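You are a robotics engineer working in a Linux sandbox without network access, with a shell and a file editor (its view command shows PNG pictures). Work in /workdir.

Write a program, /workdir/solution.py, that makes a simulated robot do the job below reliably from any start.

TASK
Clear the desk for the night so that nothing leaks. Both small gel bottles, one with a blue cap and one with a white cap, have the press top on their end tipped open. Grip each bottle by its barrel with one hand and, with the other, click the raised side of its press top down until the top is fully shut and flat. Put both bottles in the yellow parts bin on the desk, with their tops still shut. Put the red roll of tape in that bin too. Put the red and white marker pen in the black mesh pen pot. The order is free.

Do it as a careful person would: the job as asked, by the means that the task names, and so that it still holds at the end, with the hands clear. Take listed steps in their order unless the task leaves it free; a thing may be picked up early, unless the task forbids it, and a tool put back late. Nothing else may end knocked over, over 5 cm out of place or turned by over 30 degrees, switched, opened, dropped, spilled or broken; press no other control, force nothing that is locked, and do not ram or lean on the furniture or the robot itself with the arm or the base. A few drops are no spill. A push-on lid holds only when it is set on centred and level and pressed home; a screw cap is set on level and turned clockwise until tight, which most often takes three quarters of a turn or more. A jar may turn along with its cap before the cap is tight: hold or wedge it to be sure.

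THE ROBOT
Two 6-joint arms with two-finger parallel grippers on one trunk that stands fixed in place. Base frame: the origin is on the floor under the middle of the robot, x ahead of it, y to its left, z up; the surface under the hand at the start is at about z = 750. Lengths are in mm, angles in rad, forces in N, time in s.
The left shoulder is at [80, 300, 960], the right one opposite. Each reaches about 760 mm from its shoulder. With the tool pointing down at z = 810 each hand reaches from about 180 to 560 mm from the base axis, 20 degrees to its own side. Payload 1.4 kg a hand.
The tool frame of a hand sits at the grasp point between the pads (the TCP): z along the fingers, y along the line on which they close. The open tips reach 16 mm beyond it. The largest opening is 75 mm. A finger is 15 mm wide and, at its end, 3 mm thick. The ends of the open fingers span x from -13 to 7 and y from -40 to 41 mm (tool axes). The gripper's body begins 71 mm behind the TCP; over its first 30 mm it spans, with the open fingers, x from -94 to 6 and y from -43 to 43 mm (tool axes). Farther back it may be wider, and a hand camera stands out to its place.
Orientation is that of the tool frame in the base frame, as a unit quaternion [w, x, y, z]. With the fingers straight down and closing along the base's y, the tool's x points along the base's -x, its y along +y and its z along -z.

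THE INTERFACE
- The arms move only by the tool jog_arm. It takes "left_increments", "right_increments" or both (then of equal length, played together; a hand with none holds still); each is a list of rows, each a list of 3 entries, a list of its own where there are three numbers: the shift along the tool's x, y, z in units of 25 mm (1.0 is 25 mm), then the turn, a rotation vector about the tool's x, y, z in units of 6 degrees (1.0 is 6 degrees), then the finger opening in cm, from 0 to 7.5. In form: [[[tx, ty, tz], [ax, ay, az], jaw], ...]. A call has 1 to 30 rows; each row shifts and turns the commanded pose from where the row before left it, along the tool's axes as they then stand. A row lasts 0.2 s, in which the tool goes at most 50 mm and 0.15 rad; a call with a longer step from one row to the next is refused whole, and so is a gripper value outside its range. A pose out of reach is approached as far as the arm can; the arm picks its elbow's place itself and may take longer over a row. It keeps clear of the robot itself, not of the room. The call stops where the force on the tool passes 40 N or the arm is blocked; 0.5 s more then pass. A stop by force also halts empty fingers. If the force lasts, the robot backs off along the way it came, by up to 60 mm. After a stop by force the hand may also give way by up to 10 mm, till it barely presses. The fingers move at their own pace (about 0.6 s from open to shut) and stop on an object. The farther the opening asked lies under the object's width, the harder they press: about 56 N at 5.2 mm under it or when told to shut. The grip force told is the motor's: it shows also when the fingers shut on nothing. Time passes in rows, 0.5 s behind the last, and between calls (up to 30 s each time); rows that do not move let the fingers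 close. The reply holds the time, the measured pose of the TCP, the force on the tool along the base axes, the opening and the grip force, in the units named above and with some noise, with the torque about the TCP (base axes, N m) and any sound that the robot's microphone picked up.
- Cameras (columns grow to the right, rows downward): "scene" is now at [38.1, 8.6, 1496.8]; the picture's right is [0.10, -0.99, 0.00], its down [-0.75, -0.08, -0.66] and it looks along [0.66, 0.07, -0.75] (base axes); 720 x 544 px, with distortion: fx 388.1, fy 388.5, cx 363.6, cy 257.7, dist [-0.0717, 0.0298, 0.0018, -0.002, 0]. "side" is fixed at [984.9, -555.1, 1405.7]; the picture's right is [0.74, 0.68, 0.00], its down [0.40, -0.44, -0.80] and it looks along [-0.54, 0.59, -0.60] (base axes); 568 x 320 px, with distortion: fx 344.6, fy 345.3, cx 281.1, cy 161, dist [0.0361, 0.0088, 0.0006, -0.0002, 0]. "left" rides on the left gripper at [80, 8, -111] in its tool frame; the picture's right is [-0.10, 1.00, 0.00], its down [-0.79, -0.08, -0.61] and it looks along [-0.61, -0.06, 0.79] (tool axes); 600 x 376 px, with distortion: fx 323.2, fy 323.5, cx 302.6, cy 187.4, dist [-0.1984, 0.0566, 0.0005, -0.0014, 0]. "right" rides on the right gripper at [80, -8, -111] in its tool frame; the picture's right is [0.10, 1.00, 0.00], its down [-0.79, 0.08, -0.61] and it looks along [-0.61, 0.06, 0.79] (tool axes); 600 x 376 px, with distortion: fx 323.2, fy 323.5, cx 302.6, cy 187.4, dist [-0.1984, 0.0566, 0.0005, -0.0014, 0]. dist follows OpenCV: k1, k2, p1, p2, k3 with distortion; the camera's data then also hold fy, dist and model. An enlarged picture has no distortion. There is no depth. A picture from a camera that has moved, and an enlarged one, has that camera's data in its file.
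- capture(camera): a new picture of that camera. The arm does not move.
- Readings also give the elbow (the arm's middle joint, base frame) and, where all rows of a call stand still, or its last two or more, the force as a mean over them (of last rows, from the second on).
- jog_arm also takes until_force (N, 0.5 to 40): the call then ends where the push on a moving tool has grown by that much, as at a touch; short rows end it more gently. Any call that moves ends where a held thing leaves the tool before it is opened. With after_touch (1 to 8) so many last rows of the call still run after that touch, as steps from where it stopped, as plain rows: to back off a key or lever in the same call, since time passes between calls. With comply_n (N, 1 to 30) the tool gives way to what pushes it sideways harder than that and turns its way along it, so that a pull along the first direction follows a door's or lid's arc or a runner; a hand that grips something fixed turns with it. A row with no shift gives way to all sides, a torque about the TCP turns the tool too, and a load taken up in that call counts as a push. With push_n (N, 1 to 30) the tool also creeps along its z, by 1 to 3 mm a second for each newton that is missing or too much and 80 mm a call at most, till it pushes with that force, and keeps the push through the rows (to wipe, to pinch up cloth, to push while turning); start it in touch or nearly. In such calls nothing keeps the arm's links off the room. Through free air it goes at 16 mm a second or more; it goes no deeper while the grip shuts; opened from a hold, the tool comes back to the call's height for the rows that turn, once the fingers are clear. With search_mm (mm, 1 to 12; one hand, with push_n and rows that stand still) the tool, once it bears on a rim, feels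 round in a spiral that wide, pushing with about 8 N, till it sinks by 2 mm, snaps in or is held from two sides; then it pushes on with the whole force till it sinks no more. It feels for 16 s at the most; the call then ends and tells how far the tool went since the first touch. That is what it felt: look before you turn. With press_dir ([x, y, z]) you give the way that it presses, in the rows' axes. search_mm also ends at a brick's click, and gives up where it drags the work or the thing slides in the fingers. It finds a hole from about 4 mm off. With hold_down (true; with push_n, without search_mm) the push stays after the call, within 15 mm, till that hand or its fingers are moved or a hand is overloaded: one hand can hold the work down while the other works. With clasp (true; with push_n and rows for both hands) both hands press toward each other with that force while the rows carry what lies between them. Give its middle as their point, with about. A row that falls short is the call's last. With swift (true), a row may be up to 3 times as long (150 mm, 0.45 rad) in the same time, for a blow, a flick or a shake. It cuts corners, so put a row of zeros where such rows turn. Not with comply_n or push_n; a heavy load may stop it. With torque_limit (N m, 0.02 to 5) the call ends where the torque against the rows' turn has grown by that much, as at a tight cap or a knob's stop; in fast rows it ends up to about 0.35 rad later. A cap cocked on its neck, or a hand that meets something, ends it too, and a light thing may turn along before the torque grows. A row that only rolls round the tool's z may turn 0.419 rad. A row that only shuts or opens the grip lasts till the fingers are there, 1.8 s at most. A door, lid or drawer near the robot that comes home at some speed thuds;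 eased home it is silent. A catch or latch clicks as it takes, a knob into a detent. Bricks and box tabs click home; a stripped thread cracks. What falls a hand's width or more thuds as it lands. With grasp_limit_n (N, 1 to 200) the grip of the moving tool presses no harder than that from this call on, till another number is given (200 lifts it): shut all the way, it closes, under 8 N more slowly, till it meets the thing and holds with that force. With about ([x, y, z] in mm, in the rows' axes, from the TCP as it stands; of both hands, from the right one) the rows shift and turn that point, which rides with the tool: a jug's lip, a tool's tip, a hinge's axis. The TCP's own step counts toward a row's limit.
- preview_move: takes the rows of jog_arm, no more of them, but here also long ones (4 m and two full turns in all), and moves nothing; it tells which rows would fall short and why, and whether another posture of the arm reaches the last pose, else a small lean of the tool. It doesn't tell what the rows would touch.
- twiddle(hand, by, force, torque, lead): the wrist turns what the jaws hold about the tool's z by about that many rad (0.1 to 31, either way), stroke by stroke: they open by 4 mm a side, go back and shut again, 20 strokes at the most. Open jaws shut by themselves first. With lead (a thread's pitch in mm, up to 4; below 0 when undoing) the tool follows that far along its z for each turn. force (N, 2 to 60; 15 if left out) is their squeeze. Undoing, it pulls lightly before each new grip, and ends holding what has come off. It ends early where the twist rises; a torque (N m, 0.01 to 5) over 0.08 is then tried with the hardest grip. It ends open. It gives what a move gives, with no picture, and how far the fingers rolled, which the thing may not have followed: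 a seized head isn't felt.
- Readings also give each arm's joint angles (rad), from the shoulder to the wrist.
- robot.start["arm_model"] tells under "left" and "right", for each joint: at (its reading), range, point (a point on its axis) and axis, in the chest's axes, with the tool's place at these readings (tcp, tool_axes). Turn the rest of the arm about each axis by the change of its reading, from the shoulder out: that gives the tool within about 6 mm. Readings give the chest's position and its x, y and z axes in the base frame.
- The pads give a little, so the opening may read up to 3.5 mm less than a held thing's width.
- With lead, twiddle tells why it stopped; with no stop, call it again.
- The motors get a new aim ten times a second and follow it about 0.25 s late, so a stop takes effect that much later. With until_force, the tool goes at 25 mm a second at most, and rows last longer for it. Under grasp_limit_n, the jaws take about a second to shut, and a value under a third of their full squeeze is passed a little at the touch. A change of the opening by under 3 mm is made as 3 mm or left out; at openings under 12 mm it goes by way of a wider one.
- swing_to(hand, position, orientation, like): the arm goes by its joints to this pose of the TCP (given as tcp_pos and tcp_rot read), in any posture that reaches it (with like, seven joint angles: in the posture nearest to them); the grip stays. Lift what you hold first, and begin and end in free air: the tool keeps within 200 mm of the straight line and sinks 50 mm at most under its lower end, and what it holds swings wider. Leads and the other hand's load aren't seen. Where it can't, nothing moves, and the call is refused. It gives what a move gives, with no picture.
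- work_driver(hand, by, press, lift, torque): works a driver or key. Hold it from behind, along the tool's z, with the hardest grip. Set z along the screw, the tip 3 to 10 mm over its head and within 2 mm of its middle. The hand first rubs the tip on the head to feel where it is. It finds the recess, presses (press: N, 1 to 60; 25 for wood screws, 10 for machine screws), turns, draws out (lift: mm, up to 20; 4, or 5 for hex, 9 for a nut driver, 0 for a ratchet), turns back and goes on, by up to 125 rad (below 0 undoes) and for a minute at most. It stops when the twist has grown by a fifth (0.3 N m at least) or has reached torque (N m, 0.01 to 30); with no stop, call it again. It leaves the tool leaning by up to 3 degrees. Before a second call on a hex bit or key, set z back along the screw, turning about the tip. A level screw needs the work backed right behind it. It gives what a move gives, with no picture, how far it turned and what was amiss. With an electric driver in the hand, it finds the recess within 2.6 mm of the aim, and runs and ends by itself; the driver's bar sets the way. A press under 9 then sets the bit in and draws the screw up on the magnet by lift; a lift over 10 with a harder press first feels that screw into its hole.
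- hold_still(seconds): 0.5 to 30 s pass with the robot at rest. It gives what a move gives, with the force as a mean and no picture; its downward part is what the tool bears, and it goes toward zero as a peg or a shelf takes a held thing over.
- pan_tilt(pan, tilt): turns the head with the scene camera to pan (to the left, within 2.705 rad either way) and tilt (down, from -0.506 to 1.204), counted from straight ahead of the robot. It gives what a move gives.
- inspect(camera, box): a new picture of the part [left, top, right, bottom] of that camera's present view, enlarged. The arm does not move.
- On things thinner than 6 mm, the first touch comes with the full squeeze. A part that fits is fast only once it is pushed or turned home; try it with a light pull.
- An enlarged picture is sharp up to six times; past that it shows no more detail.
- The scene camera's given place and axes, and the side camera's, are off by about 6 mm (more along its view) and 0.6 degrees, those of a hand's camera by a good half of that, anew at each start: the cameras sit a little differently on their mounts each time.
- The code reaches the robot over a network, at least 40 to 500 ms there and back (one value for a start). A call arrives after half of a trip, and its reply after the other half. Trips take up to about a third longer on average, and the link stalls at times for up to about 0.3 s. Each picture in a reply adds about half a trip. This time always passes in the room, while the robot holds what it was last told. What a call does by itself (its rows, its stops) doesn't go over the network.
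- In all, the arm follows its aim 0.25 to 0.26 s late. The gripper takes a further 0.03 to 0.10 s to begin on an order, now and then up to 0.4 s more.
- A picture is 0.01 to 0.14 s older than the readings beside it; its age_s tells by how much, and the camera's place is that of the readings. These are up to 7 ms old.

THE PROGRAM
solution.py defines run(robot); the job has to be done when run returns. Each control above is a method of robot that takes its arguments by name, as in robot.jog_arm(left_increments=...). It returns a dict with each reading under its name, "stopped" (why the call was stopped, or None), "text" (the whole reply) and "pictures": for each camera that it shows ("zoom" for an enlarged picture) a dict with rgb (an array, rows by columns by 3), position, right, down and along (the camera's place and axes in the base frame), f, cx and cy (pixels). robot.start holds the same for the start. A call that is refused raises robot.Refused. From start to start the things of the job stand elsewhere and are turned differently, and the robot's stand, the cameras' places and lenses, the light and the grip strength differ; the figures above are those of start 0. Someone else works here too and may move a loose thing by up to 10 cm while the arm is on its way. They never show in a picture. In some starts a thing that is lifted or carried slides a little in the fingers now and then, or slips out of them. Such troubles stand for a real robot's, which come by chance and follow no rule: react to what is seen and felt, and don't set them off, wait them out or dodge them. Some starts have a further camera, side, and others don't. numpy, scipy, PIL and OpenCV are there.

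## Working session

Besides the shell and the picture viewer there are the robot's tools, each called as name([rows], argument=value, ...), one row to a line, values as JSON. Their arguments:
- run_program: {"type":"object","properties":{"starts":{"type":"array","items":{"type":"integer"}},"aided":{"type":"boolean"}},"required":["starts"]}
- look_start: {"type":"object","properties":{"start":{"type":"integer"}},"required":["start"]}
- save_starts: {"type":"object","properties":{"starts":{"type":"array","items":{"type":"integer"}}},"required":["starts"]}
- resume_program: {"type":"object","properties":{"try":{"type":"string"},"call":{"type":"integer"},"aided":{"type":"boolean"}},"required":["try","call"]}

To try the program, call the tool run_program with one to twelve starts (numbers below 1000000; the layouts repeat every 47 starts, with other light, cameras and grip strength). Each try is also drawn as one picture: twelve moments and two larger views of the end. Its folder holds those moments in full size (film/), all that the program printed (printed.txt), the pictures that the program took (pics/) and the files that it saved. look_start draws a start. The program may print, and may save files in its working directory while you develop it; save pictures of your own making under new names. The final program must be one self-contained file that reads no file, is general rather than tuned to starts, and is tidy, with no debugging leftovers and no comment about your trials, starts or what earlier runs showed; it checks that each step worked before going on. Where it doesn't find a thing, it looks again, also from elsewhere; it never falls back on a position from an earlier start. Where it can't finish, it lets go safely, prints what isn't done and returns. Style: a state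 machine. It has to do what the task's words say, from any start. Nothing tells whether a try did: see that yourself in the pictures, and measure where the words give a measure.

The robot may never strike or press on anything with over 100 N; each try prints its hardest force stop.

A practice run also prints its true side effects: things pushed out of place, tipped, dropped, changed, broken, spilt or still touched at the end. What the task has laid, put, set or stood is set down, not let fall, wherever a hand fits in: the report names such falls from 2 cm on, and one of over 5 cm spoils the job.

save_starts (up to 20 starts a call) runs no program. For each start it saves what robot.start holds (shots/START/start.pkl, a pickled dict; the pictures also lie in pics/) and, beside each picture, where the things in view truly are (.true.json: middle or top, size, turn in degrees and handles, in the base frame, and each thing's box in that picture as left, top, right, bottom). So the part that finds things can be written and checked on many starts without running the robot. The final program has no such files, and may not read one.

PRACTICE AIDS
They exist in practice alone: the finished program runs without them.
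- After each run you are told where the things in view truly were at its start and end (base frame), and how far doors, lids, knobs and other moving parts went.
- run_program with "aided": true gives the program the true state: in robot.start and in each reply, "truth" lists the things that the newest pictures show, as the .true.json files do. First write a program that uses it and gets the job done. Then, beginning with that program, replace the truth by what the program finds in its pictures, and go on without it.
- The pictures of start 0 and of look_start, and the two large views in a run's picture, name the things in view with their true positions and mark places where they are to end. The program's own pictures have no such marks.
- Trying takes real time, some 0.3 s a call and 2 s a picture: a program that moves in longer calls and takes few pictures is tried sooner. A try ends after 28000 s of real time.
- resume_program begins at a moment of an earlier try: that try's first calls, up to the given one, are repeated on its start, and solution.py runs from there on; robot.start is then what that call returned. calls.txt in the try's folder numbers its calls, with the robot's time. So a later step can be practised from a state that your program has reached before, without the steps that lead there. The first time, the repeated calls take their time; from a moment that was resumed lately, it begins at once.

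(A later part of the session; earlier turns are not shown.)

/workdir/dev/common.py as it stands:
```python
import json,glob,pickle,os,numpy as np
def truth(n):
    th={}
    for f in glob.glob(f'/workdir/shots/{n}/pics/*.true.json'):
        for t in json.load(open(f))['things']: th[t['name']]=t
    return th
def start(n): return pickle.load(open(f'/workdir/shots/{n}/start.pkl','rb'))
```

View /workdir/view/lay1.png

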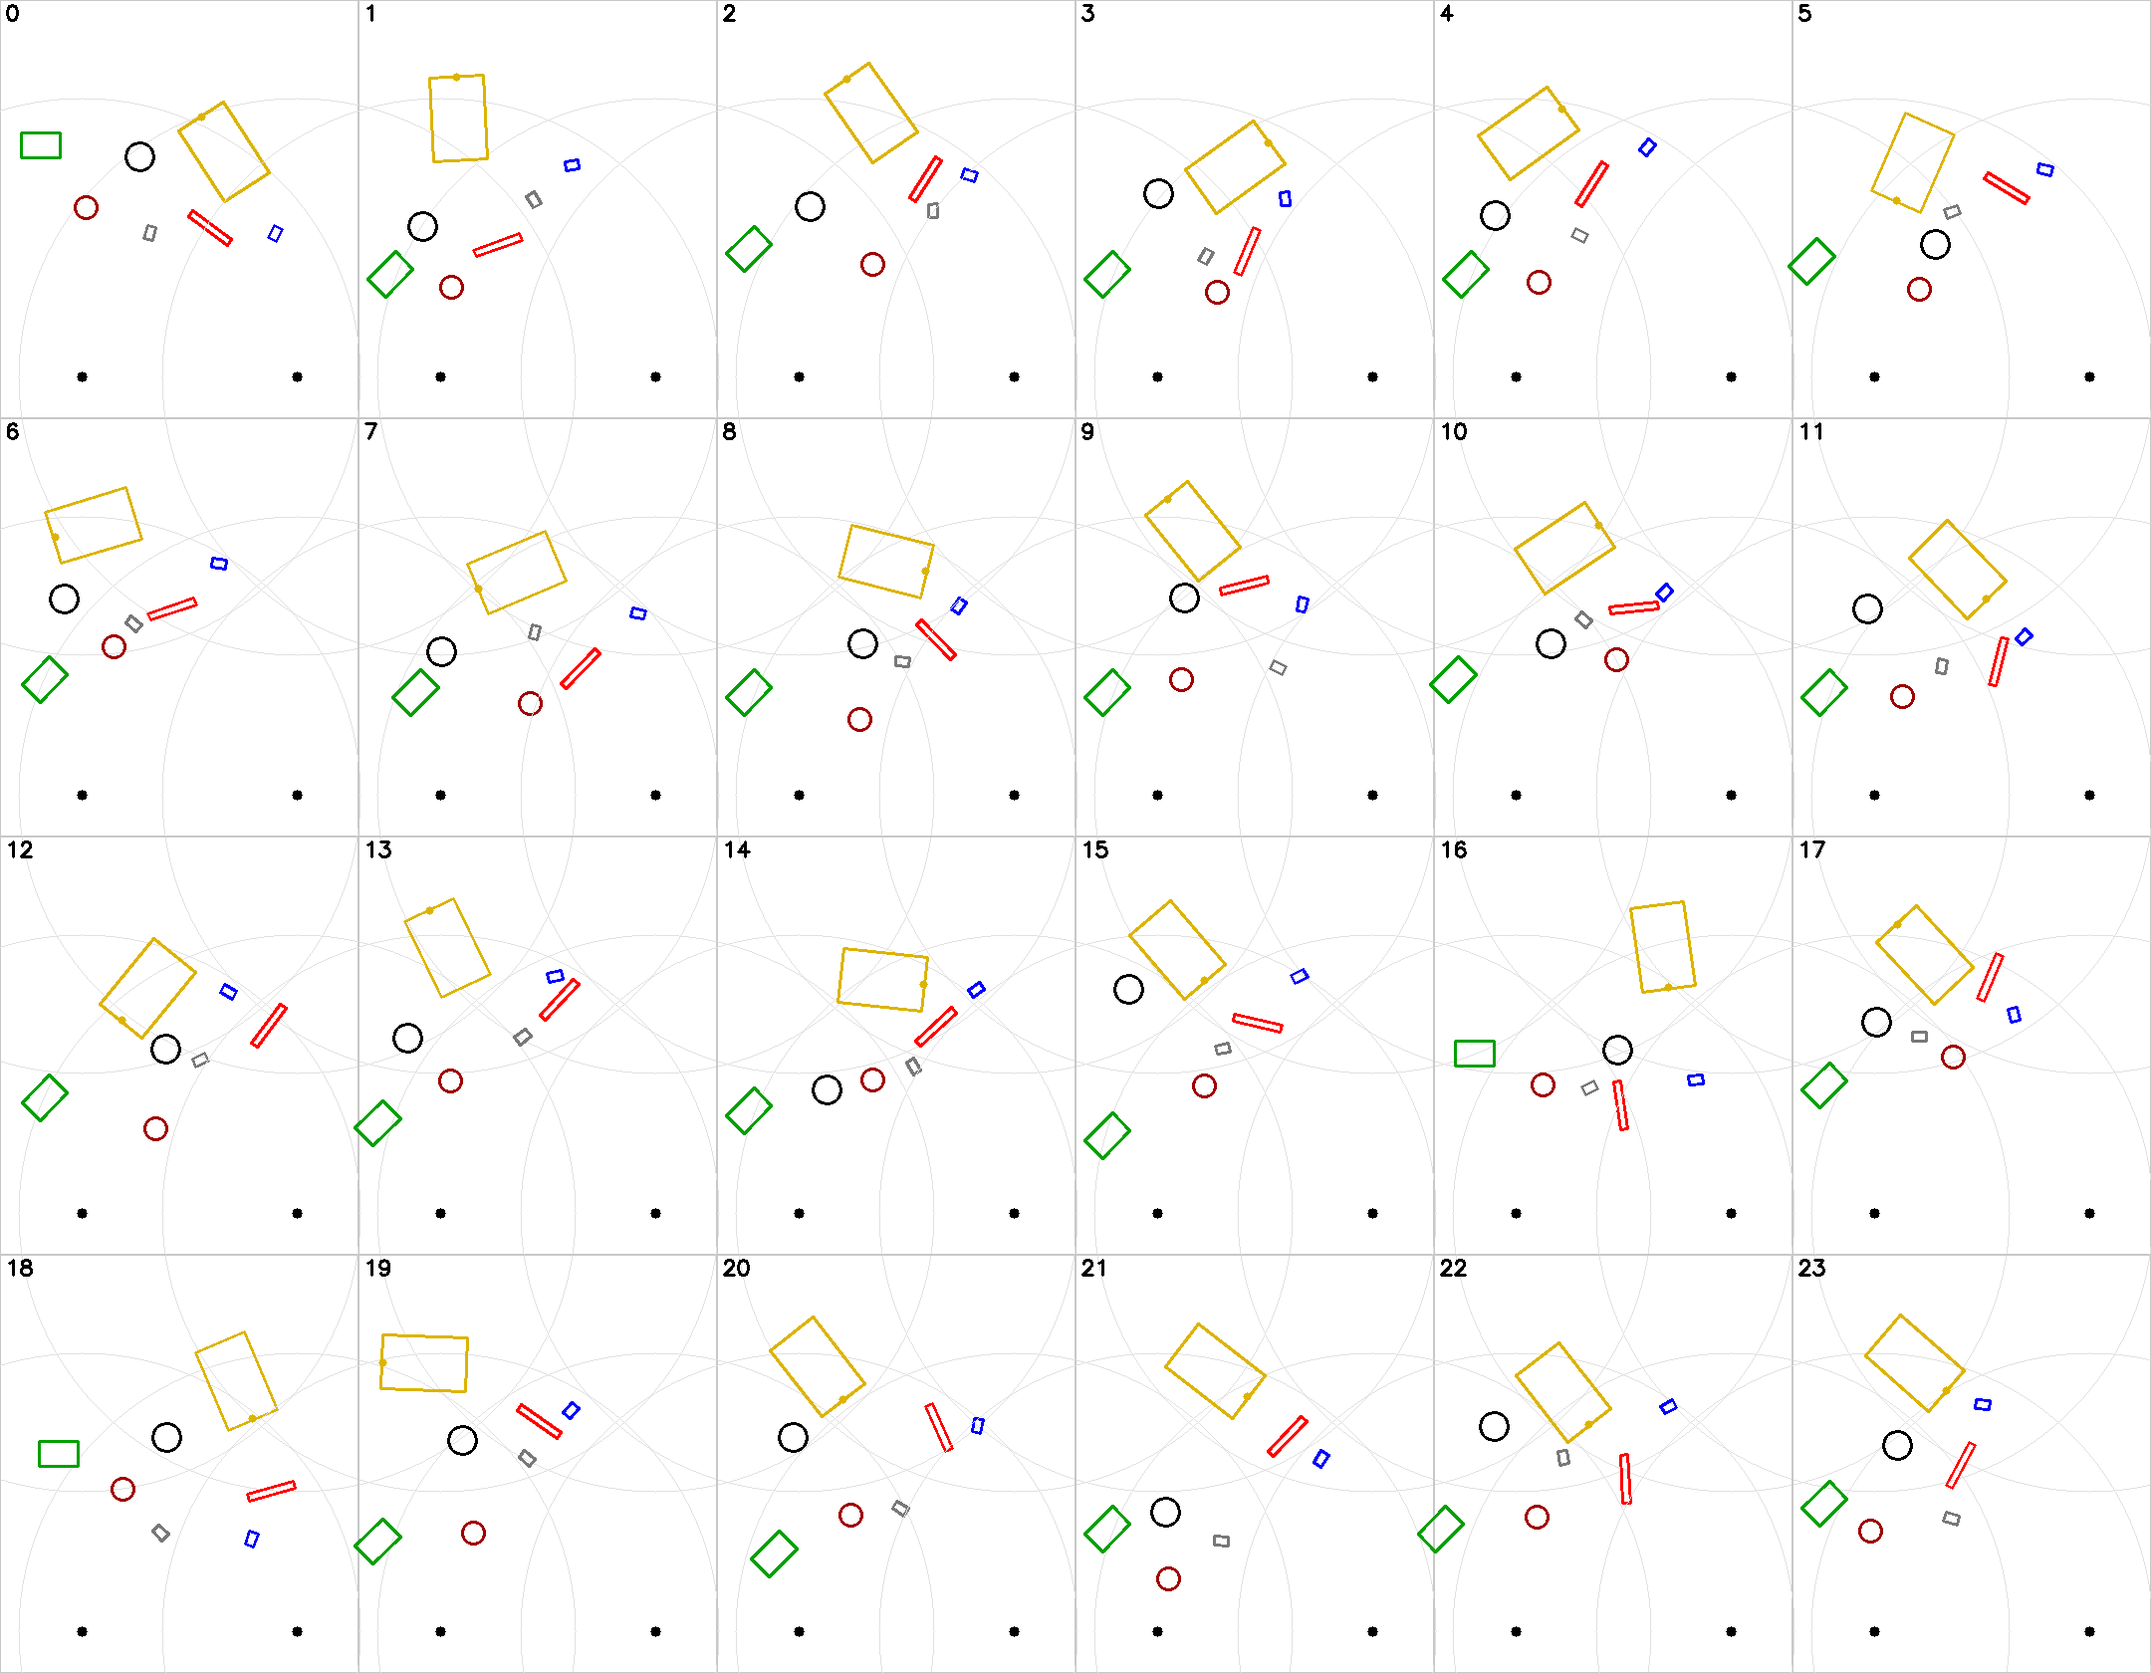

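```bash
cd /workdir; cat > solution.py <<'E'
import numpy as np, time, pickle
from scipy.spatial.transform import Rotation as Ro
def show(tag,r):
    print('---',tag); print(r['text']); print('keys',[k for k in r if 'left' not in k and 'right' not in k], list(r.get('pictures',{})))
def run(robot):
    s=robot.start
    print([a for a in dir(robot) if not a.startswith('_')])
    th={t['name']:t for t in s['truth']} if isinstance(s['truth'],list) else s['truth']
    print(type(s['truth']), list(th)[:20])
    r=robot.inspect(camera='scene',box=[273,280,393,370]); show('inspect',r)
    print({k:v for k,v in r['pictures']['zoom'].items() if k!='rgb'}, r['pictures']['zoom']['rgb'].shape)
    r=robot.inspect(camera='scene',box=[440,290,560,380])
    r=robot.inspect(camera='scene',box=[300,170,520,335])
    r=robot.inspect(camera='right',box=[300,130,440,260])
    print({k:v for k,v in r['pictures']['zoom'].items() if k!='rgb'}, r['pictures']['zoom']['rgb'].shape)
    r=robot.inspect(camera='left',box=[30,140,170,270])
    r=robot.jog_arm(left_increments=[[[0,0,-1],[0,0,0],7.5]]*4); show('jog',r)
    r=robot.jog_arm(left_increments=[[[0,0,0],[0,0,0],7.5]]*2); show('jog0',r)
    r=robot.jog_arm(left_increments=[[[0,0,0],[0,0,0],0]]*2); show('jog0',r)
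    r=robot.preview_move(left_increments=[[[-8,0,0],[0,0,0],7.5],[[-8,0,0],[0,0,0],7.5]]); print(r)
    r=robot.swing_to(hand='right',position=[400,-200,950],orientation=[0.383,0,0.924,0]); show('swing',r)
    r=robot.hold_still(seconds=1); show('hold',r)
    r=robot.pan_tilt(pan=0,tilt=1.0); show('pan',r)
    r=robot.capture(camera='right'); show('cap',r)
    r=robot.inspect(camera='side',box=[150,0,400,150])
E
```

```text
(no output)
```

run_program(starts=[0], aided=true)

```text
start 0: the program ran to its end; ended at 11 s after 14 calls; force stops 0; side effects: none; picture: runs/004_start0/film.png
truly, at the start (base frame, mm): hand gel bottle middle [460.0, -241.0, 794.0], turned 152.0 degrees; blue press top middle [460.0, -241.0, 850.0], turned to 20.0 degrees (shut 0.0, open 20.0); parts bin middle [688.0, -98.0, 812.0], turned 123.0 degrees; nearly empty gel bottle middle [461.0, 109.0, 794.0], turned -15.0 degrees; white press top middle [461.0, 109.0, 850.0], turned to 20.0 degrees (shut 0.0, open 20.0); insulating tape middle [533.0, 287.0, 759.0], turned -173.0 degrees; marker pen middle [475.0, -59.0, 759.0], turned 53.0 degrees; pen pot middle [674.0, 137.0, 799.0], turned 102.0 degrees; gel bottle cap middle [460.0, -241.0, 836.0], turned 152.0 degrees; white gel bottle cap middle [461.0, 109.0, 836.0], turned -15.0 degrees; rechargeable battery middle [687.0, 379.0, 778.0], turned 95.0 degrees; rechargeable battery middle [687.0, 415.0, 778.0], turned 58.0 degrees; rechargeable battery middle [687.0, 451.0, 778.0], turned 21.0 degrees; battery rack middle [705.0, 415.0, 761.0], turned -90.0 degrees; rechargeable battery middle [723.0, 379.0, 778.0], turned -16.0 degrees; rechargeable battery middle [723.0, 415.0, 778.0], turned -53.0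 degrees
truly, at the end (base frame, mm): hand gel bottle middle [460.0, -241.0, 794.0], turned 152.0 degrees; blue press top middle [460.0, -241.0, 850.0], turned to 20.0 degrees (shut 0.0, open 20.0); parts bin middle [688.0, -98.0, 812.0], turned 123.0 degrees; nearly empty gel bottle middle [461.0, 109.0, 794.0], turned -15.0 degrees; white press top middle [461.0, 109.0, 850.0], turned to 20.0 degrees (shut 0.0, open 20.0); insulating tape middle [533.0, 287.0, 759.0], turned -173.0 degrees; marker pen middle [475.0, -59.0, 759.0], turned 53.0 degrees; pen pot middle [674.0, 137.0, 799.0], turned 102.0 degrees; gel bottle cap middle [460.0, -241.0, 836.0], turned 152.0 degrees; white gel bottle cap middle [461.0, 109.0, 836.0], turned -15.0 degrees; rechargeable battery middle [687.0, 379.0, 778.0], turned 95.0 degrees; rechargeable battery middle [687.0, 415.0, 778.0], turned 58.0 degrees; rechargeable battery middle [687.0, 451.0, 778.0], turned 21.0 degrees; rechargeable battery middle [723.0, 379.0, 778.0], turned -16.0 degrees; battery rack middle [705.0, 415.0, 761.0], turned -90.0 degrees; rechargeable battery middle [723.0, 415.0, 778.0], turned -53.0 degrees
truly, parts that move: blue press top turns from 0 (shut) to 20 (open) degrees: 20 at the start, 20 to 20 on the way, 20 at the end; white press top turns from 0 (shut) to 20 (open) degrees: 20 at the start, 20 to 20 on the way, 20 at the end
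2.5
left_joint angles: [0.005, 0.438, 0.0, 1.279, 1.435, 1.566, -0.005]
left_elbow: [192.0, 299.1, 1199.0]
right_tcp_pos: [401.2, -200.8, 949.4]
right_tcp_rot: [0.381, 0.001, 0.925, 0.0]
right_force: [5.1, 2.7, 1.6]
right_ft_torque: [-0.01, 0.07, -0.03]
right_grip_width: 75.0
right_gripper_force: 0.0
right_joint angles: [0.372, -0.148, 0.0, 2.234, 0.311, 1.829, 0.271]
right_elbow: [42.1, -307.1, 1221.2]
chest position: [-0.0, -0.1, 960.1]
chest axes: [[1.0, -0.0001, 0.0], [0.0001, 1.0, 0.0], [0.0, 0.0, 1.0]]
head pan, tilt: [0.103, 0.85]
keys ['stopped', 'text', 'clock', 'chest position', 'chest axes', 'head pan, tilt', 'truth', 'pictures'] []
--- hold
clock: 8.8
left_tcp_pos: [397.0, 297.7, 983.0]
left_tcp_rot: [-0.004, 0.005, 1.0, -0.003]
left_force: [1.3, 0.0, -0.3]
left_mean force: [0.89, 0.24, -0.69]
left_ft_torque: [-0.01, -0.05, -0.03]
left_grip_width: 0.0
left_gripper_force: 42.9
left_joint angles: [0.005, 0.438, 0.0, 1.278, 1.435, 1.566, -0.005]
left_elbow: [192.0, 299.1, 1199.0]
right_tcp_pos: [400.0, -200.2, 948.0]
right_tcp_rot: [0.379, -0.001, 0.925, 0.0]
right_force: [2.8, 0.7, 0.2]
right_mean force: [2.42, 0.62, 0.49]
right_ft_torque: [0.0, 0.07, 0.05]
right_grip_width: 75.0
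right_gripper_force: 0.1
right_joint angles: [0.374, -0.15, 0.0, 2.238, 0.309, 1.829, 0.271]
right_elbow: [42.1, -307.1, 1221.2]
chest position: [-0.0, -0.1, 960.1]
chest axes: [[1.0, 0.0, 0.0], [0.0, 1.0, 0.0], [0.0, 0.0, 1.0]]
head pan, tilt: [0.103, 0.85]
keys ['stopped', 'text', 'clock', 'chest position', 'chest axes', 'head pan, tilt', 'truth', 'pictures'] []
--- pan
clock: 10.1
left_tcp_pos: [397.0, 297.7, 983.1]
left_tcp_rot: [-0.004, 0.005, 1.0, -0.003]
left_force: [0.9, 0.3, 0.2]
left_ft_torque: [0.0, 0.02, -0.02]
left_grip_width: 0.0
left_gripper_force: 43.2
left_joint angles: [0.005, 0.438, 0.0, 1.278, 1.435, 1.566, -0.005]
left_elbow: [192.0, 299.1, 1199.0]
right_tcp_pos: [400.0, -200.2, 948.0]
right_tcp_rot: [0.379, -0.001, 0.925, 0.0]
right_force: [3.2, 0.5, -0.3]
right_ft_torque: [0.05, 0.02, 0.03]
right_grip_width: 75.0
right_gripper_force: 0.1
right_joint angles: [0.374, -0.15, 0.0, 2.238, 0.309, 1.829, 0.271]
right_elbow: [42.1, -307.1, 1221.2]
chest position: [-0.0, -0.1, 960.1]
chest axes: [[1.0, 0.0, 0.0], [0.0, 1.0, 0.0], [0.0, 0.0, 1.0]]
head pan, tilt: [0.0, 1.0]
keys ['stopped', 'text', 'clock', 'chest position', 'chest axes', 'head pan, tilt', 'truth', 'pictures'] []
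--- cap
taken
keys ['stopped', 'text', 'taken', 'truth', 'pictures'] ['right']
```

```bash
cd /workdir; ls runs/004_start0 runs/004_start0/*; cat runs/004_start0/calls.txt; grep -v -E '^(right_|chest|head|left_elbow|left_ft)' runs/004_start0/printed.txt | head -70 | cut -c1-900
```

```text
runs/004_start0/calls.txt
runs/004_start0/film.png
runs/004_start0/printed.txt
runs/004_start0/solution.py

runs/004_start0:
calls.txt
film
film.png
pics
printed.txt
solution.py

runs/004_start0/film:
00_0s.png
01_0s.png
02_0s.png
03_6s.png
04_6s.png
05_6s.png
06_6s.png
07_6s.png
08_6s.png
09_11s.png
10_11s.png
11_11s.png

runs/004_start0/pics:
000_left.json
000_left.png
000_right.json
000_right.png
000_scene.json
000_scene.png
000_side.json
000_side.png
001_zoom.json
001_zoom.png
002_zoom.json
002_zoom.png
003_zoom.json
003_zoom.png
004_zoom.json
004_zoom.png
005_zoom.json
005_zoom.png
014_right.json
014_right.png
015_zoom.json
015_zoom.png
1 0.1 s inspect
2 0.5 s inspect
3 0.8 s inspect
4 1.1 s inspect
5 1.4 s inspect
6 3.0 s jog_arm
7 4.1 s jog_arm
8 5.6 s jog_arm
9 5.8 s preview_move
10 7.1 s swing_to
11 8.8 s hold_still
12 10.1 s pan_tilt
13 10.3 s capture
14 10.6 s inspect
['Refused', 'start']
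<class 'list'> ['hand gel bottle', 'blue press top', 'parts bin', 'nearly empty gel bottle', 'white press top', 'insulating tape', 'marker pen', 'pen pot', 'gel bottle cap', 'white gel bottle cap', 'rechargeable battery', 'battery rack']
--- inspect
5.96 times; it has an f, cx and cy of its own
keys ['stopped', 'text', '5.96 times; it has an f, cx and cy of its own', 'truth', 'pictures'] ['zoom']
{'position': array([  38.1,    8.6, 1496.8]), 'right': array([ 0.1021, -0.9948,  0.    ]), 'down': array([-0.747 , -0.0767, -0.6604]), 'along': array([ 0.6569,  0.0675, -0.7509]), 'f': 2312.1, 'cx': 543.2, 'cy': -129.6, 'age_s': 0.039} (546, 720, 3)
{'position': array([ 317.6, -306.7,  994.7]), 'right': array([-0.1049,  0.9945, -0.0063]), 'down': array([0.783 , 0.0865, 0.616 ]), 'along': array([ 0.6131,  0.0596, -0.7877]), 'f': 893.6, 'cx': 103.8, 'cy': 165.9, 'age_s': 0.024} (377, 600, 3)
--- jog
clock: 3.0
left_tcp_pos: [396.5, 297.5, 980.5]
left_tcp_rot: [-0.006, 0.005, 1.0, -0.002]
left_force: [-1.4, -0.3, -3.9]
left_grip_width: 75.0
left_gripper_force: 0.0
left_joint angles: [0.005, 0.44, 0.0, 1.286, 1.428, 1.566, -0.005]
left joints allow a turn about the tool's z of: [2.094, -2.094]
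keys ['stopped', 'text', 'clock', 'chest position', 'chest axes', 'head pan, tilt', 'truth', 'pictures'] []
--- jog0
clock: 4.1
left_tcp_pos: [396.5, 297.8, 980.5]
left_tcp_rot: [-0.006, 0.005, 1.0, -0.002]
left_force: [-0.1, -0.6, -1.8]
left_mean force: [-0.2, -0.03, -1.61]
left_grip_width: 75.0
left_gripper_force: 0.0
left_joint angles: [0.003, 0.438, 0.0, 1.286, 1.428, 1.566, -0.005]
left joints allow a turn about the tool's z of: [2.094, -2.094]
keys ['stopped', 'text', 'clock', 'chest position', 'chest axes', 'head pan, tilt', 'truth', 'pictures'] []
--- jog0
clock: 5.6
left_tcp_pos: [397.0, 297.7, 983.0]
left_tcp_rot: [-0.004, 0.005, 1.0, -0.003]
left_force: [1.5, -0.1, 0.5]
left_mean force: [0.26, -0.02, -0.8]
left_grip_width: 0.0
left_gripper_force: 42.3
left_joint angles: [0.005, 0.438, 0.0, 1.278, 1.435, 1.566, -0.005]
left joints allow a turn about the tool's z of: [2.094, -2.094]
keys ['stopped', 'text', 'clock', 'chest position', 'chest axes', 'head pan, tilt', 'truth', 'pictures'] []
{'stopped': None, 'text': 'left hand would fall short: row 1, 2 (row 1: joint 4 at its end (1 is at the shoulder); short by 158.0 mm and 0.0 rad; no clear posture reaches the last pose from here)', 'left hand would fall short': 'row 1, 2 (row 1: joint 4 at its end (1 is at the shoulder); short by 158.0 mm and 0.0 rad; no clear posture reaches the last pose from here)', 'truth': [{'name': 'hand gel bottle', 'centre': [460.0, -241.0, 794.0], 'size': [38.0, 25.0, 89.0], 'yaw': 152.0, 'tilt': 0, 'foot_top_z': [750.0, 839.0]}, {'name': 'blue press top', 'centre': [460.0, -241.0, 850.0], 'handles': [[463.0, -234.0, 849.0]], 'moves': 'turns', 'axis': [-0.88, 0.47, 0.0], 'pivot': [460.0, -241.0, 849.0], 'now': 20.0, 'shut_open': [0.0, 20.0]}, {'name': 'parts bin', 'centre': [688.0, -98.0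, 812.0], 'size': [150.0, 235.0, 125.0], 'yaw': 123.0, 'tilt': 0, 'foot_top_z': [750.0, 875.0], 'handles': [[7
--- swing
clock: 7.1
left_tcp_pos: [397.0, 297.7, 983.0]
left_tcp_rot: [-0.004, 0.005, 1.0, -0.003]
left_force: [2.5, 0.4, -0.3]
left_grip_width: 0.0
left_gripper_force: 42.5
left_joint angles: [0.005, 0.438, 0.0, 1.279, 1.435, 1.566, -0.005]
keys ['stopped', 'text', 'clock', 'chest position', 'chest axes', 'head pan, tilt', 'truth', 'pictures'] []
--- hold
clock: 8.8
left_tcp_pos: [397.0, 297.7, 983.0]
left_tcp_rot: [-0.004, 0.005, 1.0, -0.003]
left_force: [1.3, 0.0, -0.3]
left_mean force: [0.89, 0.24, -0.69]
left_grip_width: 0.0
left_gripper_force: 42.9
left_joint angles: [0.005, 0.438, 0.0, 1.278, 1.435, 1.566, -0.005]
keys ['stopped', 'text', 'clock', 'chest position', 'chest axes', 'head pan, tilt', 'truth', 'pictures'] []
--- pan
clock: 10.1
left_tcp_pos: [397.0, 297.7, 983.1]
left_tcp_rot: [-0.004, 0.005, 1.0, -0.003]
left_force: [0.9, 0.3, 0.2]
left_grip_width: 0.0
left_gripper_force: 43.2
left_joint angles: [0.005, 0.438, 0.0, 1.278, 1.435, 1.566, -0.005]
keys ['stopped', 'text', 'clock', 'chest position', 'chest axes', 'head pan, tilt', 'truth', 'pictures'] []
--- cap
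taken
```

```bash
cd /workdir; cat > dev/mont.py <<'E'
import sys
from PIL import Image, ImageDraw
# mont.py out cols scale files...
out,cols,sc=sys.argv[1],int(sys.argv[2]),float(sys.argv[3]); fs=sys.argv[4:]
ims=[Image.open(f).convert('RGB') for f in fs]
ims=[i.resize((int(i.width*sc),int(i.height*sc)),Image.LANCZOS) for i in ims]
w=max(i.width for i in ims);h=max(i.height for i in ims)
W=Image.new('RGB',(w*cols,h*((len(ims)+cols-1)//cols)))
for k,(i,f) in enumerate(zip(ims,fs)):
    W.paste(i,((k%cols)*w,(k//cols)*h)); ImageDraw.Draw(W).text(((k%cols)*w+3,(k//cols)*h+3),'/'.join(f.split('/')[-3:]),fill=(0,255,0))
W.save(out)
E
python3 dev/mont.py view/a.png 3 1 runs/004_start0/pics/00[1-5]_zoom.png runs/004_start0/pics/015_zoom.png
```

```text
(no output)
```

View /workdir/view/a.png

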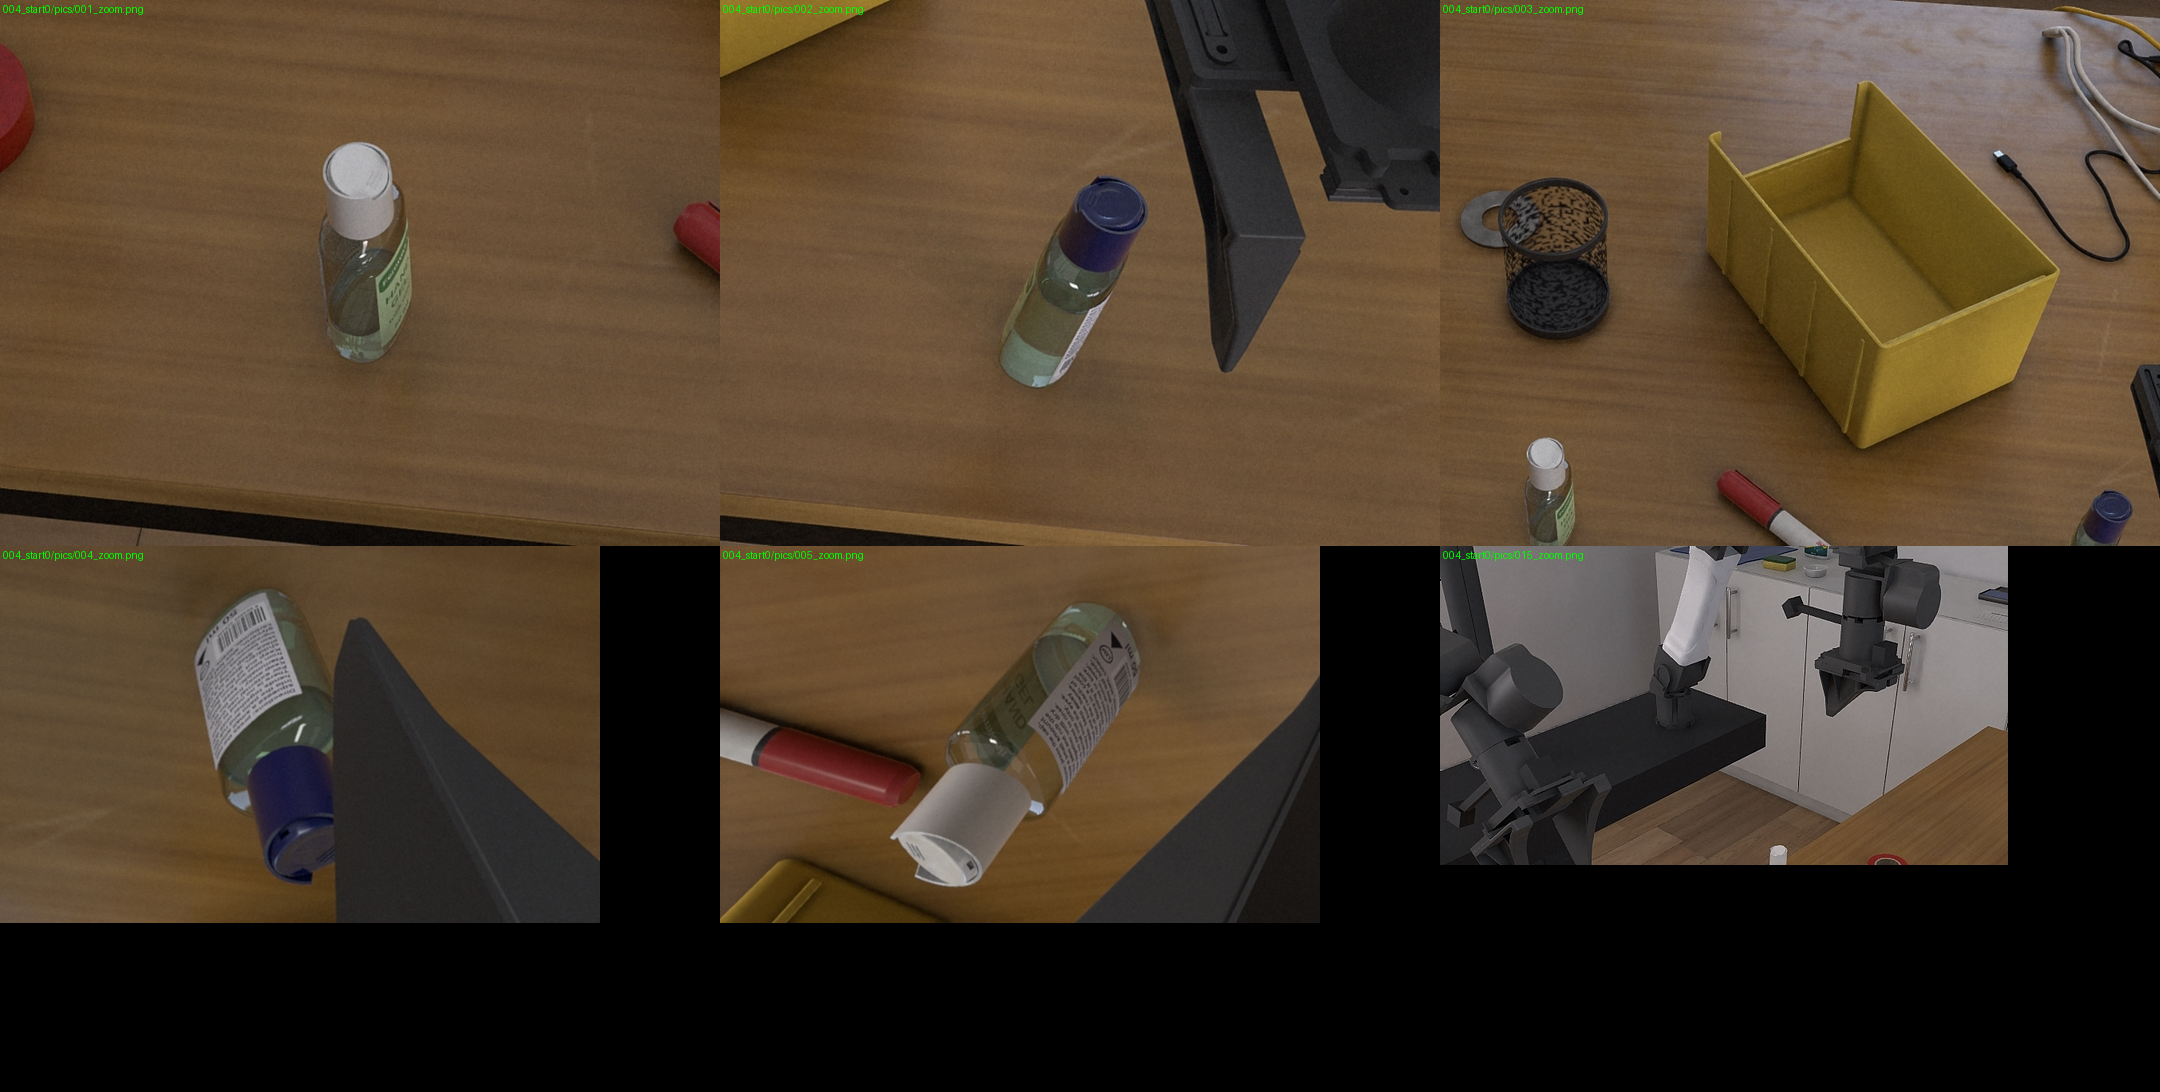

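```bash
cd /workdir
cat > dev/kin.py <<'E'
import math
import numpy as np
from scipy.spatial.transform import Rotation as Ro
SIDE={'left':1.0,'right':-1.0}
UP=np.array([0,0,1.0])
L1,L2,L3,L4,OFF,BEND=264.0,252.3,74.0,166.3,44.1,0.240
LIM=np.array([[-2.58,3.01],[-1.535,2.059],[0.24,3.054],[-1.535,1.535],[0.035,3.106],[-2.059,2.059]])
def unit(v): v=np.asarray(v,float); return v/np.linalg.norm(v,axis=-1,keepdims=True)
def ik(hand,p,R):
    """vectorised: p (...,3), R (...,3,3) -> q (...,6), ok, W, P5, elbow"""
    s=SIDE[hand]; x,y,z=R[...,:,0],R[...,:,1],R[...,:,2]
    P5=p-L4*z-OFF*x
    base=np.array([60,300*s,960.0])
    d=P5-base
    az=np.arctan2(d[...,1],d[...,0])
    e=np.stack([np.cos(az),np.sin(az),0*az],-1); n=np.stack([-np.sin(az),np.cos(az),0*az],-1)
    zr,zn,zz=(z*e).sum(-1),(z*n).sum(-1),z[...,2]
    th=np.arctan2(zr,zz); th=np.where(th<-1.0,th+2*np.pi,th)
    r=np.hypot(d[...,0],d[...,1])-20-L3*np.sin(th); h=d[...,2]-L3*np.cos(th)
    D=np.hypot(r,h)
    c=(D*D-L1*L1-L2*L2)/(2*L1*L2)
    b=np.arccos(np.clip(c,-1,1))
    q2=np.arctan2(r,h)-np.arctan2(L2*np.sin(b),L1+L2*np.cos(b))
    q3=b+BEND; q4=th-q2-q3
    q5=np.pi/2+s*np.arcsin(np.clip(zn,-1,1))
    x0=e*np.cos(th)[...,None]-UP*np.sin(th)[...,None]
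    q6=s*np.arctan2((y*x0).sum(-1),(x*x0).sum(-1))
    q=np.stack([-s*az,q2,q3,q4,q5,q6],-1)
    return q,D
def fk(hand,q):
    s=SIDE[hand]; az=-s*q[0]
    e=np.array([math.cos(az),math.sin(az),0]); n=np.array([-math.sin(az),math.cos(az),0])
    def dirn(a): return e*math.sin(a)+UP*math.cos(a)
    S=np.array([60,300*s,960.0])+20*e
    E=S+L1*dirn(q[1]); W=E+L2*dirn(q[1]+q[2]-BEND); th=q[1]+q[2]+q[3]
    P5=W+L3*dirn(th); a=s*(q[4]-np.pi/2)
    z=dirn(th)*math.cos(a)+n*math.sin(a); x0=dirn(th+np.pi/2); y0=np.cross(z,x0)
    r=s*q[5]; x=x0*math.cos(r)-y0*math.sin(r); y=np.cross(z,x)
    return P5+L4*z+OFF*x,np.stack([x,y,z],1)
def q2R(q): return Ro.from_quat([q[1],q[2],q[3],q[0]]).as_matrix()
def R2q(R): x,y,z,w=Ro.from_matrix(R).as_quat(); return [float(w),float(x),float(y),float(z)]
def toolR(az,pitch,roll=0.0):
    """deg; tool pointing down pitched toward azimuth az, then rolled about own z"""
    return (Ro.from_euler('z',az,degrees=True)*Ro.from_euler('y',180-pitch,degrees=True)*Ro.from_euler('z',roll,degrees=True)).as_matrix()
E
python3 - <<'E'
import sys; sys.path.insert(0,'/workdir/dev')
from kin import *; from common import *
np.set_printoptions(precision=3,suppress=True)
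for n in (0,8,11):
  s=start(n)
  for h in ('left','right'):
    q=np.delete(np.array(s[h+'_joint angles']),2); p,R=fk(h,q)
    print(q,ik(h,np.array(s[h+'_tcp_pos']),q2R(s[h+'_tcp_rot']))[0],p-s[h+'_tcp_pos'])
q=np.array([0.374,-0.15,2.238,0.309,1.829,0.271]); print(fk('right',q)); print(ik('right',np.array([400,-200.2,948]),q2R([0.379,-0.001,0.925,0.0])))
print(toolR(0,45))
ok=True
for n in range(47):
    t=truth(n)
    for b,c,p in (('hand gel bottle','gel bottle cap','blue press top'),('nearly empty gel bottle','white gel bottle cap','white press top')):
        a=np.degrees(np.arctan2(t[p]['axis'][1],t[p]['axis'][0]))
        d=(a-t[b]['yaw']+180)%360-180
        if abs(d)>2 or t[p]['now']!=20: print(n,b,d,t[p]['now'])
E
```

```text
[ 0.003  0.466  1.628  1.049  1.566 -0.005] [ 0.004  0.466  1.627  1.048  1.565 -0.004] [-0.472  0.614 -0.087]
[ 0.005  0.468  1.627  1.042  1.578 -0.003] [ 0.005  0.467  1.628  1.04   1.577 -0.003] [-0.123 -0.239  0.075]
[ 0.005  0.461  1.621  1.068  1.566 -0.003] [ 0.005  0.461  1.622  1.066  1.565 -0.005] [-0.009  0.163  0.332]
[ 0.005  0.468  1.628  1.045  1.576 -0.005] [ 0.005  0.469  1.627  1.045  1.577 -0.005] [-0.057  0.     0.205]
[ 0.005  0.466  1.618  1.073  1.564 -0.003] [ 0.005  0.466  1.617  1.074  1.565 -0.003] [ 0.056  0.033 -0.214]
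[ 0.     0.466  1.63   1.047  1.581 -0.003] [ 0.     0.467  1.631  1.046  1.581 -0.004] [ 0.09  -0.129  0.337]
(array([ 400.056, -199.893,  948.324]), array([[-0.711, -0.002,  0.703],
       [-0.001,  1.   ,  0.002],
       [-0.703,  0.   , -0.711]]))
(array([ 0.373, -0.149,  2.237,  0.311,  1.829,  0.27 ]), np.float64(279.7878059800709))
[[-0.707  0.     0.707]
 [ 0.     1.     0.   ]
 [-0.707  0.    -0.707]]
```

```bash
cd /workdir; cat > dev/mv.py <<'E'
class A:
    def __init__(s,robot,hand):
        s.robot,s.hand=robot,hand; s.r=robot.start
        s.p,s.R=s.meas(); s.jaw=7.5
    def meas(s): return np.array(s.r[s.hand+'_tcp_pos']),q2R(s.r[s.hand+'_tcp_rot'])
    def rows(s,p,R,step=40,n=None):
        rv=Ro.from_matrix(s.R.T@R).as_rotvec()
        n=n or max(1,int(np.ceil(max(np.linalg.norm(p-s.p)/step,np.linalg.norm(rv)/0.13))))
        rows=[];Rc=s.R
        for i in range(n):
            rows.append([(Rc.T@(p-s.p)/n/25).tolist(),(np.degrees(rv)/n/6).tolist(),s.jaw]); Rc=Rc@Ro.from_rotvec(rv/n).as_matrix()
        return rows
    def go(s,p,R=None,step=40,settle=2,**k):
        p=np.array(p,float); R=s.R if R is None else R
        rows=s.rows(p,R,step)+[[[0,0,0],[0,0,0],s.jaw]]*settle
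        for i in range(0,len(rows),30):
            s.r=s.robot.jog_arm(**{s.hand+'_increments':rows[i:i+30]},**k)
        s.p,s.R=p,R
        if s.r['stopped']: print('STOP',s.r['stopped']); s.p,s.R=s.meas()
        return s.r
    def grip(s,j,**k):
        s.jaw=j; s.r=s.robot.jog_arm(**{s.hand+'_increments':[[[0,0,0],[0,0,0],j]]*2},**k); return s.r
    def err(s):
        p,R=s.meas(); return (p-s.p).round(1),np.degrees(Ro.from_matrix(R@s.R.T).as_rotvec()).round(1)
def proj(c,P):
    d=np.asarray(P,float)-c['position']; x=d@c['right']/(d@c['along']); y=d@c['down']/(d@c['along'])
    if 'dist' in c:
        k1,k2,p1,p2,k3=c['dist']; r2=x*x+y*y; f=1+k1*r2+k2*r2*r2+k3*r2**3
        x,y=x*f+2*p1*x*y+p2*(r2+2*x*x),y*f+p1*(r2+2*y*y)+2*p2*x*y
    return np.stack([c['cx']+c['f']*x,c['cy']+c.get('fy',c['f'])*y],-1)
def zoom(robot,cam,c,P,half):
    u,v=proj(c,P); H,W=c['rgb'].shape[:2]; hv=half*H/W
    u=min(max(u,half),W-half); v=min(max(v,hv),H-hv)
    return robot.inspect(camera=cam,box=[int(u-half),int(v-hv),int(u+half),int(v+hv)])['pictures']['zoom']
def TH(r): return {t['name']:t for t in r['truth']}
E
cat > dev/e2.py <<'E'
import pickle
def run(robot):
    np.set_printoptions(precision=3,suppress=True)
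    L,Rr=A(robot,'left'),A(robot,'right')
    th=TH(robot.start)
    L.go([400,300,1000]); Rr.go([380,-380,1000])
    robot.pan_tilt(pan=0.25,tilt=0.9)
    c=robot.capture(camera='scene')['pictures']['scene']
    out=[]
    for p,a,jaw in (([430,100,1000],(0,0,0),7.5),([480,20,1100],(-90,80,0),7.5),([480,20,1100],(-90,80,-55),7.5),([480,20,1100],(-90,80,-55),0),([480,20,1100],(-90,80,35),0),([480,20,1100],(-90,80,35),7.5),([480,20,1100],(-90,80,-110),3),([480,20,1100],(-90,80,115),3)):
        R=toolR(*a); print(ik('left',np.array(p,float),R))
        L.jaw=jaw
        try:
            L.r=robot.swing_to(hand='left',position=p,orientation=R2q(R)); L.p,L.R=np.array(p,float),R
        except robot.Refused as e: print(e); continue
        L.grip(jaw)
        print(L.r['left_joint angles'],L.err())
        pm,Rm=L.meas()
        z=zoom(robot,'scene',c,pm-100*Rm[:,2]-20*Rm[:,0],150)
        out.append((pm,Rm,jaw,z))
    pickle.dump(out,open('hand.pkl','wb'))
    R=toolR(0,0)
    L.r=robot.swing_to(hand='left',position=[400,250,1000],orientation=R2q(R)); L.p,L.R=np.array([400,250,1000.]),R
    t=np.array(th['insulating tape']['centre'])
    L.jaw=7.5
    L.go(t+[0,0,60]); print(L.err()); robot.capture(camera='left')
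    L.go(t+[0,0,12],step=15); print(L.err()); robot.capture(camera='left')
    r=L.grip(0); print(r['left_grip_width'],r['left_gripper_force'],L.meas(),TH(robot.capture(camera='left')).get('insulating tape'))
    r=L.go(t+[0,0,200]); print(L.meas(),TH(robot.capture(camera='left')).get('insulating tape'))
    b=np.array(th['parts bin']['centre'])
    r=L.go([b[0]-30,b[1],930],toolR(-10,45)); print(L.meas(),TH(robot.capture(camera='left')).get('insulating tape'))
    L.grip(7.5)
    robot.capture(camera='left')
    L.go([450,250,1000])
E
cat dev/kin.py dev/mv.py dev/e2.py > solution.py
```

```text
(no output)
```

run_program(starts=[5], aided=true)

```text
start 5: the program ran to its end; ended at 35 s after 38 calls; force stops 0; side effects: none; picture: runs/005_start5/film.png
truly, at the start (base frame, mm): hand gel bottle middle [637.0, -177.0, 794.0], turned -101.0 degrees; blue press top middle [637.0, -177.0, 850.0], turned to 20.0 degrees (shut 0.0, open 20.0); parts bin middle [657.0, 192.0, 812.0], turned -114.0 degrees; nearly empty gel bottle middle [520.0, 81.0, 794.0], turned 110.0 degrees; white press top middle [521.0, 81.0, 850.0], turned to 20.0 degrees (shut 0.0, open 20.0); insulating tape middle [305.0, 175.0, 759.0], turned -93.0 degrees; marker pen middle [586.0, -70.0, 759.0], turned 58.0 degrees; pen pot middle [430.0, 130.0, 799.0], turned -108.0 degrees; rechargeable battery middle [395.0, 436.0, 778.0], turned 140.0 degrees; rechargeable battery middle [420.0, 461.0, 778.0], turned 29.0 degrees; rechargeable battery middle [369.0, 461.0, 778.0], turned 103.0 degrees; battery rack middle [382.0, 474.0, 761.0], turned -45.0 degrees; rechargeable battery middle [395.0, 486.0, 778.0], turned -8.0 degrees; rechargeable battery middle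 [344.0, 486.0, 778.0], turned 66.0 degrees; large steel washer middle [578.0, 366.0, 752.0], turned -45.0 degrees; rechargeable battery middle [369.0, 512.0, 778.0], turned -45.0 degrees
truly, at the end (base frame, mm): hand gel bottle middle [637.0, -177.0, 794.0], turned -101.0 degrees; blue press top middle [637.0, -177.0, 850.0], turned to 20.0 degrees (shut 0.0, open 20.0); parts bin middle [657.0, 192.0, 812.0], turned -114.0 degrees; nearly empty gel bottle middle [520.0, 81.0, 794.0], turned 110.0 degrees; white press top middle [521.0, 81.0, 850.0], turned to 20.0 degrees (shut 0.0, open 20.0); insulating tape middle [305.0, 175.0, 759.0], turned -93.0 degrees; marker pen middle [586.0, -70.0, 759.0], turned 58.0 degrees; pen pot middle [453.0, 149.0, 799.0], turned -109.0 degrees; white gel bottle cap middle [520.0, 81.0, 836.0], turned 110.0 degrees; rechargeable battery middle [395.0, 436.0, 778.0], turned 140.0 degrees; large steel washer middle [578.0, 366.0, 752.0], turned -45.0 degrees; rechargeable battery middle [420.0, 461.0, 778.0], turned 29.0 degrees; rechargeable battery middle [369.0, 461.0, 778.0], turned 103.0 degrees; rechargeable battery middle [395.0, 486.0, 778.0], turned -8.0 degrees; battery rack middle [382.0, 474.0, 761.0], turned -45.0 degrees; rechargeable battery middle [344.0, 486.0, 778.0], turned 66.0 degrees
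truly, parts that move: blue press top turns from 0 (shut) to 20 (open) degrees: 20 at the start, 20 to 20 on the way, 20 at the end; white press top turns from 0 (shut) to 20 (open) degrees: 20 at the start, 20 to 20 on the way, 20 at the end; test button slides from 0 (shut) to 2 (open) mm: -0 at the start, -0 to -0 on the way, -0 at the end
(array([0.45 , 1.003, 0.24 , 1.898, 1.571, 0.45 ]), np.float64(521.5862056123611))
it found no way there; nothing moved
(array([ 0.287,  0.4  ,  1.377,  0.35 ,  0.335, -0.532]), np.float64(435.1028117290402))
[0.286, 0.415, 0.0, 1.379, 0.351, 0.339, -0.531] (array([ 2.2, -0.2, -7.6]), array([0.3, 1. , 0.2]))
(array([0.259, 0.554, 1.212, 0.408, 0.311, 0.379]), np.float64(456.50374986572456))
[0.262, 0.548, 0.0, 1.218, 0.401, 0.318, 0.375] (array([-0.7, -1.7,  1.2]), array([ 0.1, -0.7,  0.1]))
(array([0.259, 0.554, 1.212, 0.408, 0.311, 0.379]), np.float64(456.50374986572456))
[0.262, 0.548, 0.0, 1.216, 0.401, 0.318, 0.375] (array([-0.7, -1.6,  1.2]), array([ 0. , -0.6, -0. ]))
(array([ 0.301,  0.298,  1.552,  0.257,  0.347, -1.121]), np.float64(409.13496516198666))
[0.297, 0.309, 0.0, 1.553, 0.248, 0.342, -1.108] (array([ 1.8,  0.7, -3.8]), array([-0.1,  1. ,  0.1]))
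(array([ 0.301,  0.298,  1.552,  0.257,  0.347, -1.121]), np.float64(409.13496516198666))
[0.297, 0.309, 0.0, 1.553, 0.248, 0.34, -1.107] (array([ 2.2,  1.2, -4.1]), array([-0.1,  1. ,  0.1]))
(array([0.241, 0.579, 1.323, 0.304, 0.297, 1.306]), np.float64(442.420388895518))
[0.244, 0.565, 0.0, 1.337, 0.291, 0.304, 1.314] (array([-2. , -1.2,  2.5]), array([ 0.1, -0.2,  0.2]))
(array([ 0.289,  0.268,  1.804,  0.053,  0.336, -2.536]), np.float64(366.3393609036316))
it found no way there; nothing moved
(array([ 4.7, -0.9,  4.2]), array([-0.5, -0.5, -0. ]))
(array([ 23.6, -12.1,  19.3]), array([-3.2, -5. , -0.1]))
0.0 42.9 (array([334.8, 156.9, 788. ]), array([[-0.993,  0.02 ,  0.113],
       [ 0.012,  0.997, -0.075],
       [-0.114, -0.073, -0.991]])) {'name': 'insulating tape', 'centre': [305.0, 175.0, 759.0], 'size': [62.0, 62.0, 19.0], 'yaw': -93.0, 'tilt': 0, 'foot_top_z': [750.0, 769.0]}
(array([302.6, 176. , 954.4]), array([[-1.   ,  0.008, -0.012],
       [ 0.008,  1.   , -0.004],
       [ 0.012, -0.004, -1.   ]])) {'name': 'insulating tape', 'centre': [305.0, 175.0, 759.0], 'size': [62.0, 62.0, 19.0], 'yaw': -93.0, 'tilt': 0, 'foot_top_z': [750.0, 769.0]}
(array([623.3, 191.8, 932.7]), array([[-0.7  ,  0.172,  0.693],
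       [ 0.122,  0.985, -0.122],
       [-0.704, -0.   , -0.71 ]])) {'name': 'insulating tape', 'centre': [305.0, 175.0, 759.0], 'size': [62.0, 62.0, 19.0], 'yaw': -93.0, 'tilt': 0, 'foot_top_z': [750.0, 769.0]}
```

```bash
cd /workdir; ls runs/005_start5 runs/005_start5/pics | tr '\n' ' '; python3 dev/mont.py view/a.png 3 1 runs/005_start5/pics/*zoom.png
```

```text
runs/005_start5: calls.txt film film.png hand.pkl pics printed.txt solution.py  runs/005_start5/pics: 000_left.json 000_left.png 000_right.json 000_right.png 000_scene.json 000_scene.png 000_side.json 000_side.png 004_scene.json 004_scene.png 008_zoom.json 008_zoom.png 011_zoom.json 011_zoom.png 015_zoom.json 015_zoom.png 018_zoom.json 018_zoom.png 022_zoom.json 022_zoom.png 025_zoom.json 025_zoom.png 030_left.json 030_left.png 032_left.json 032_left.png 034_left.json 034_left.png 037_left.json 037_left.png 039_left.json 039_left.png 041_left.json 041_left.png 
```

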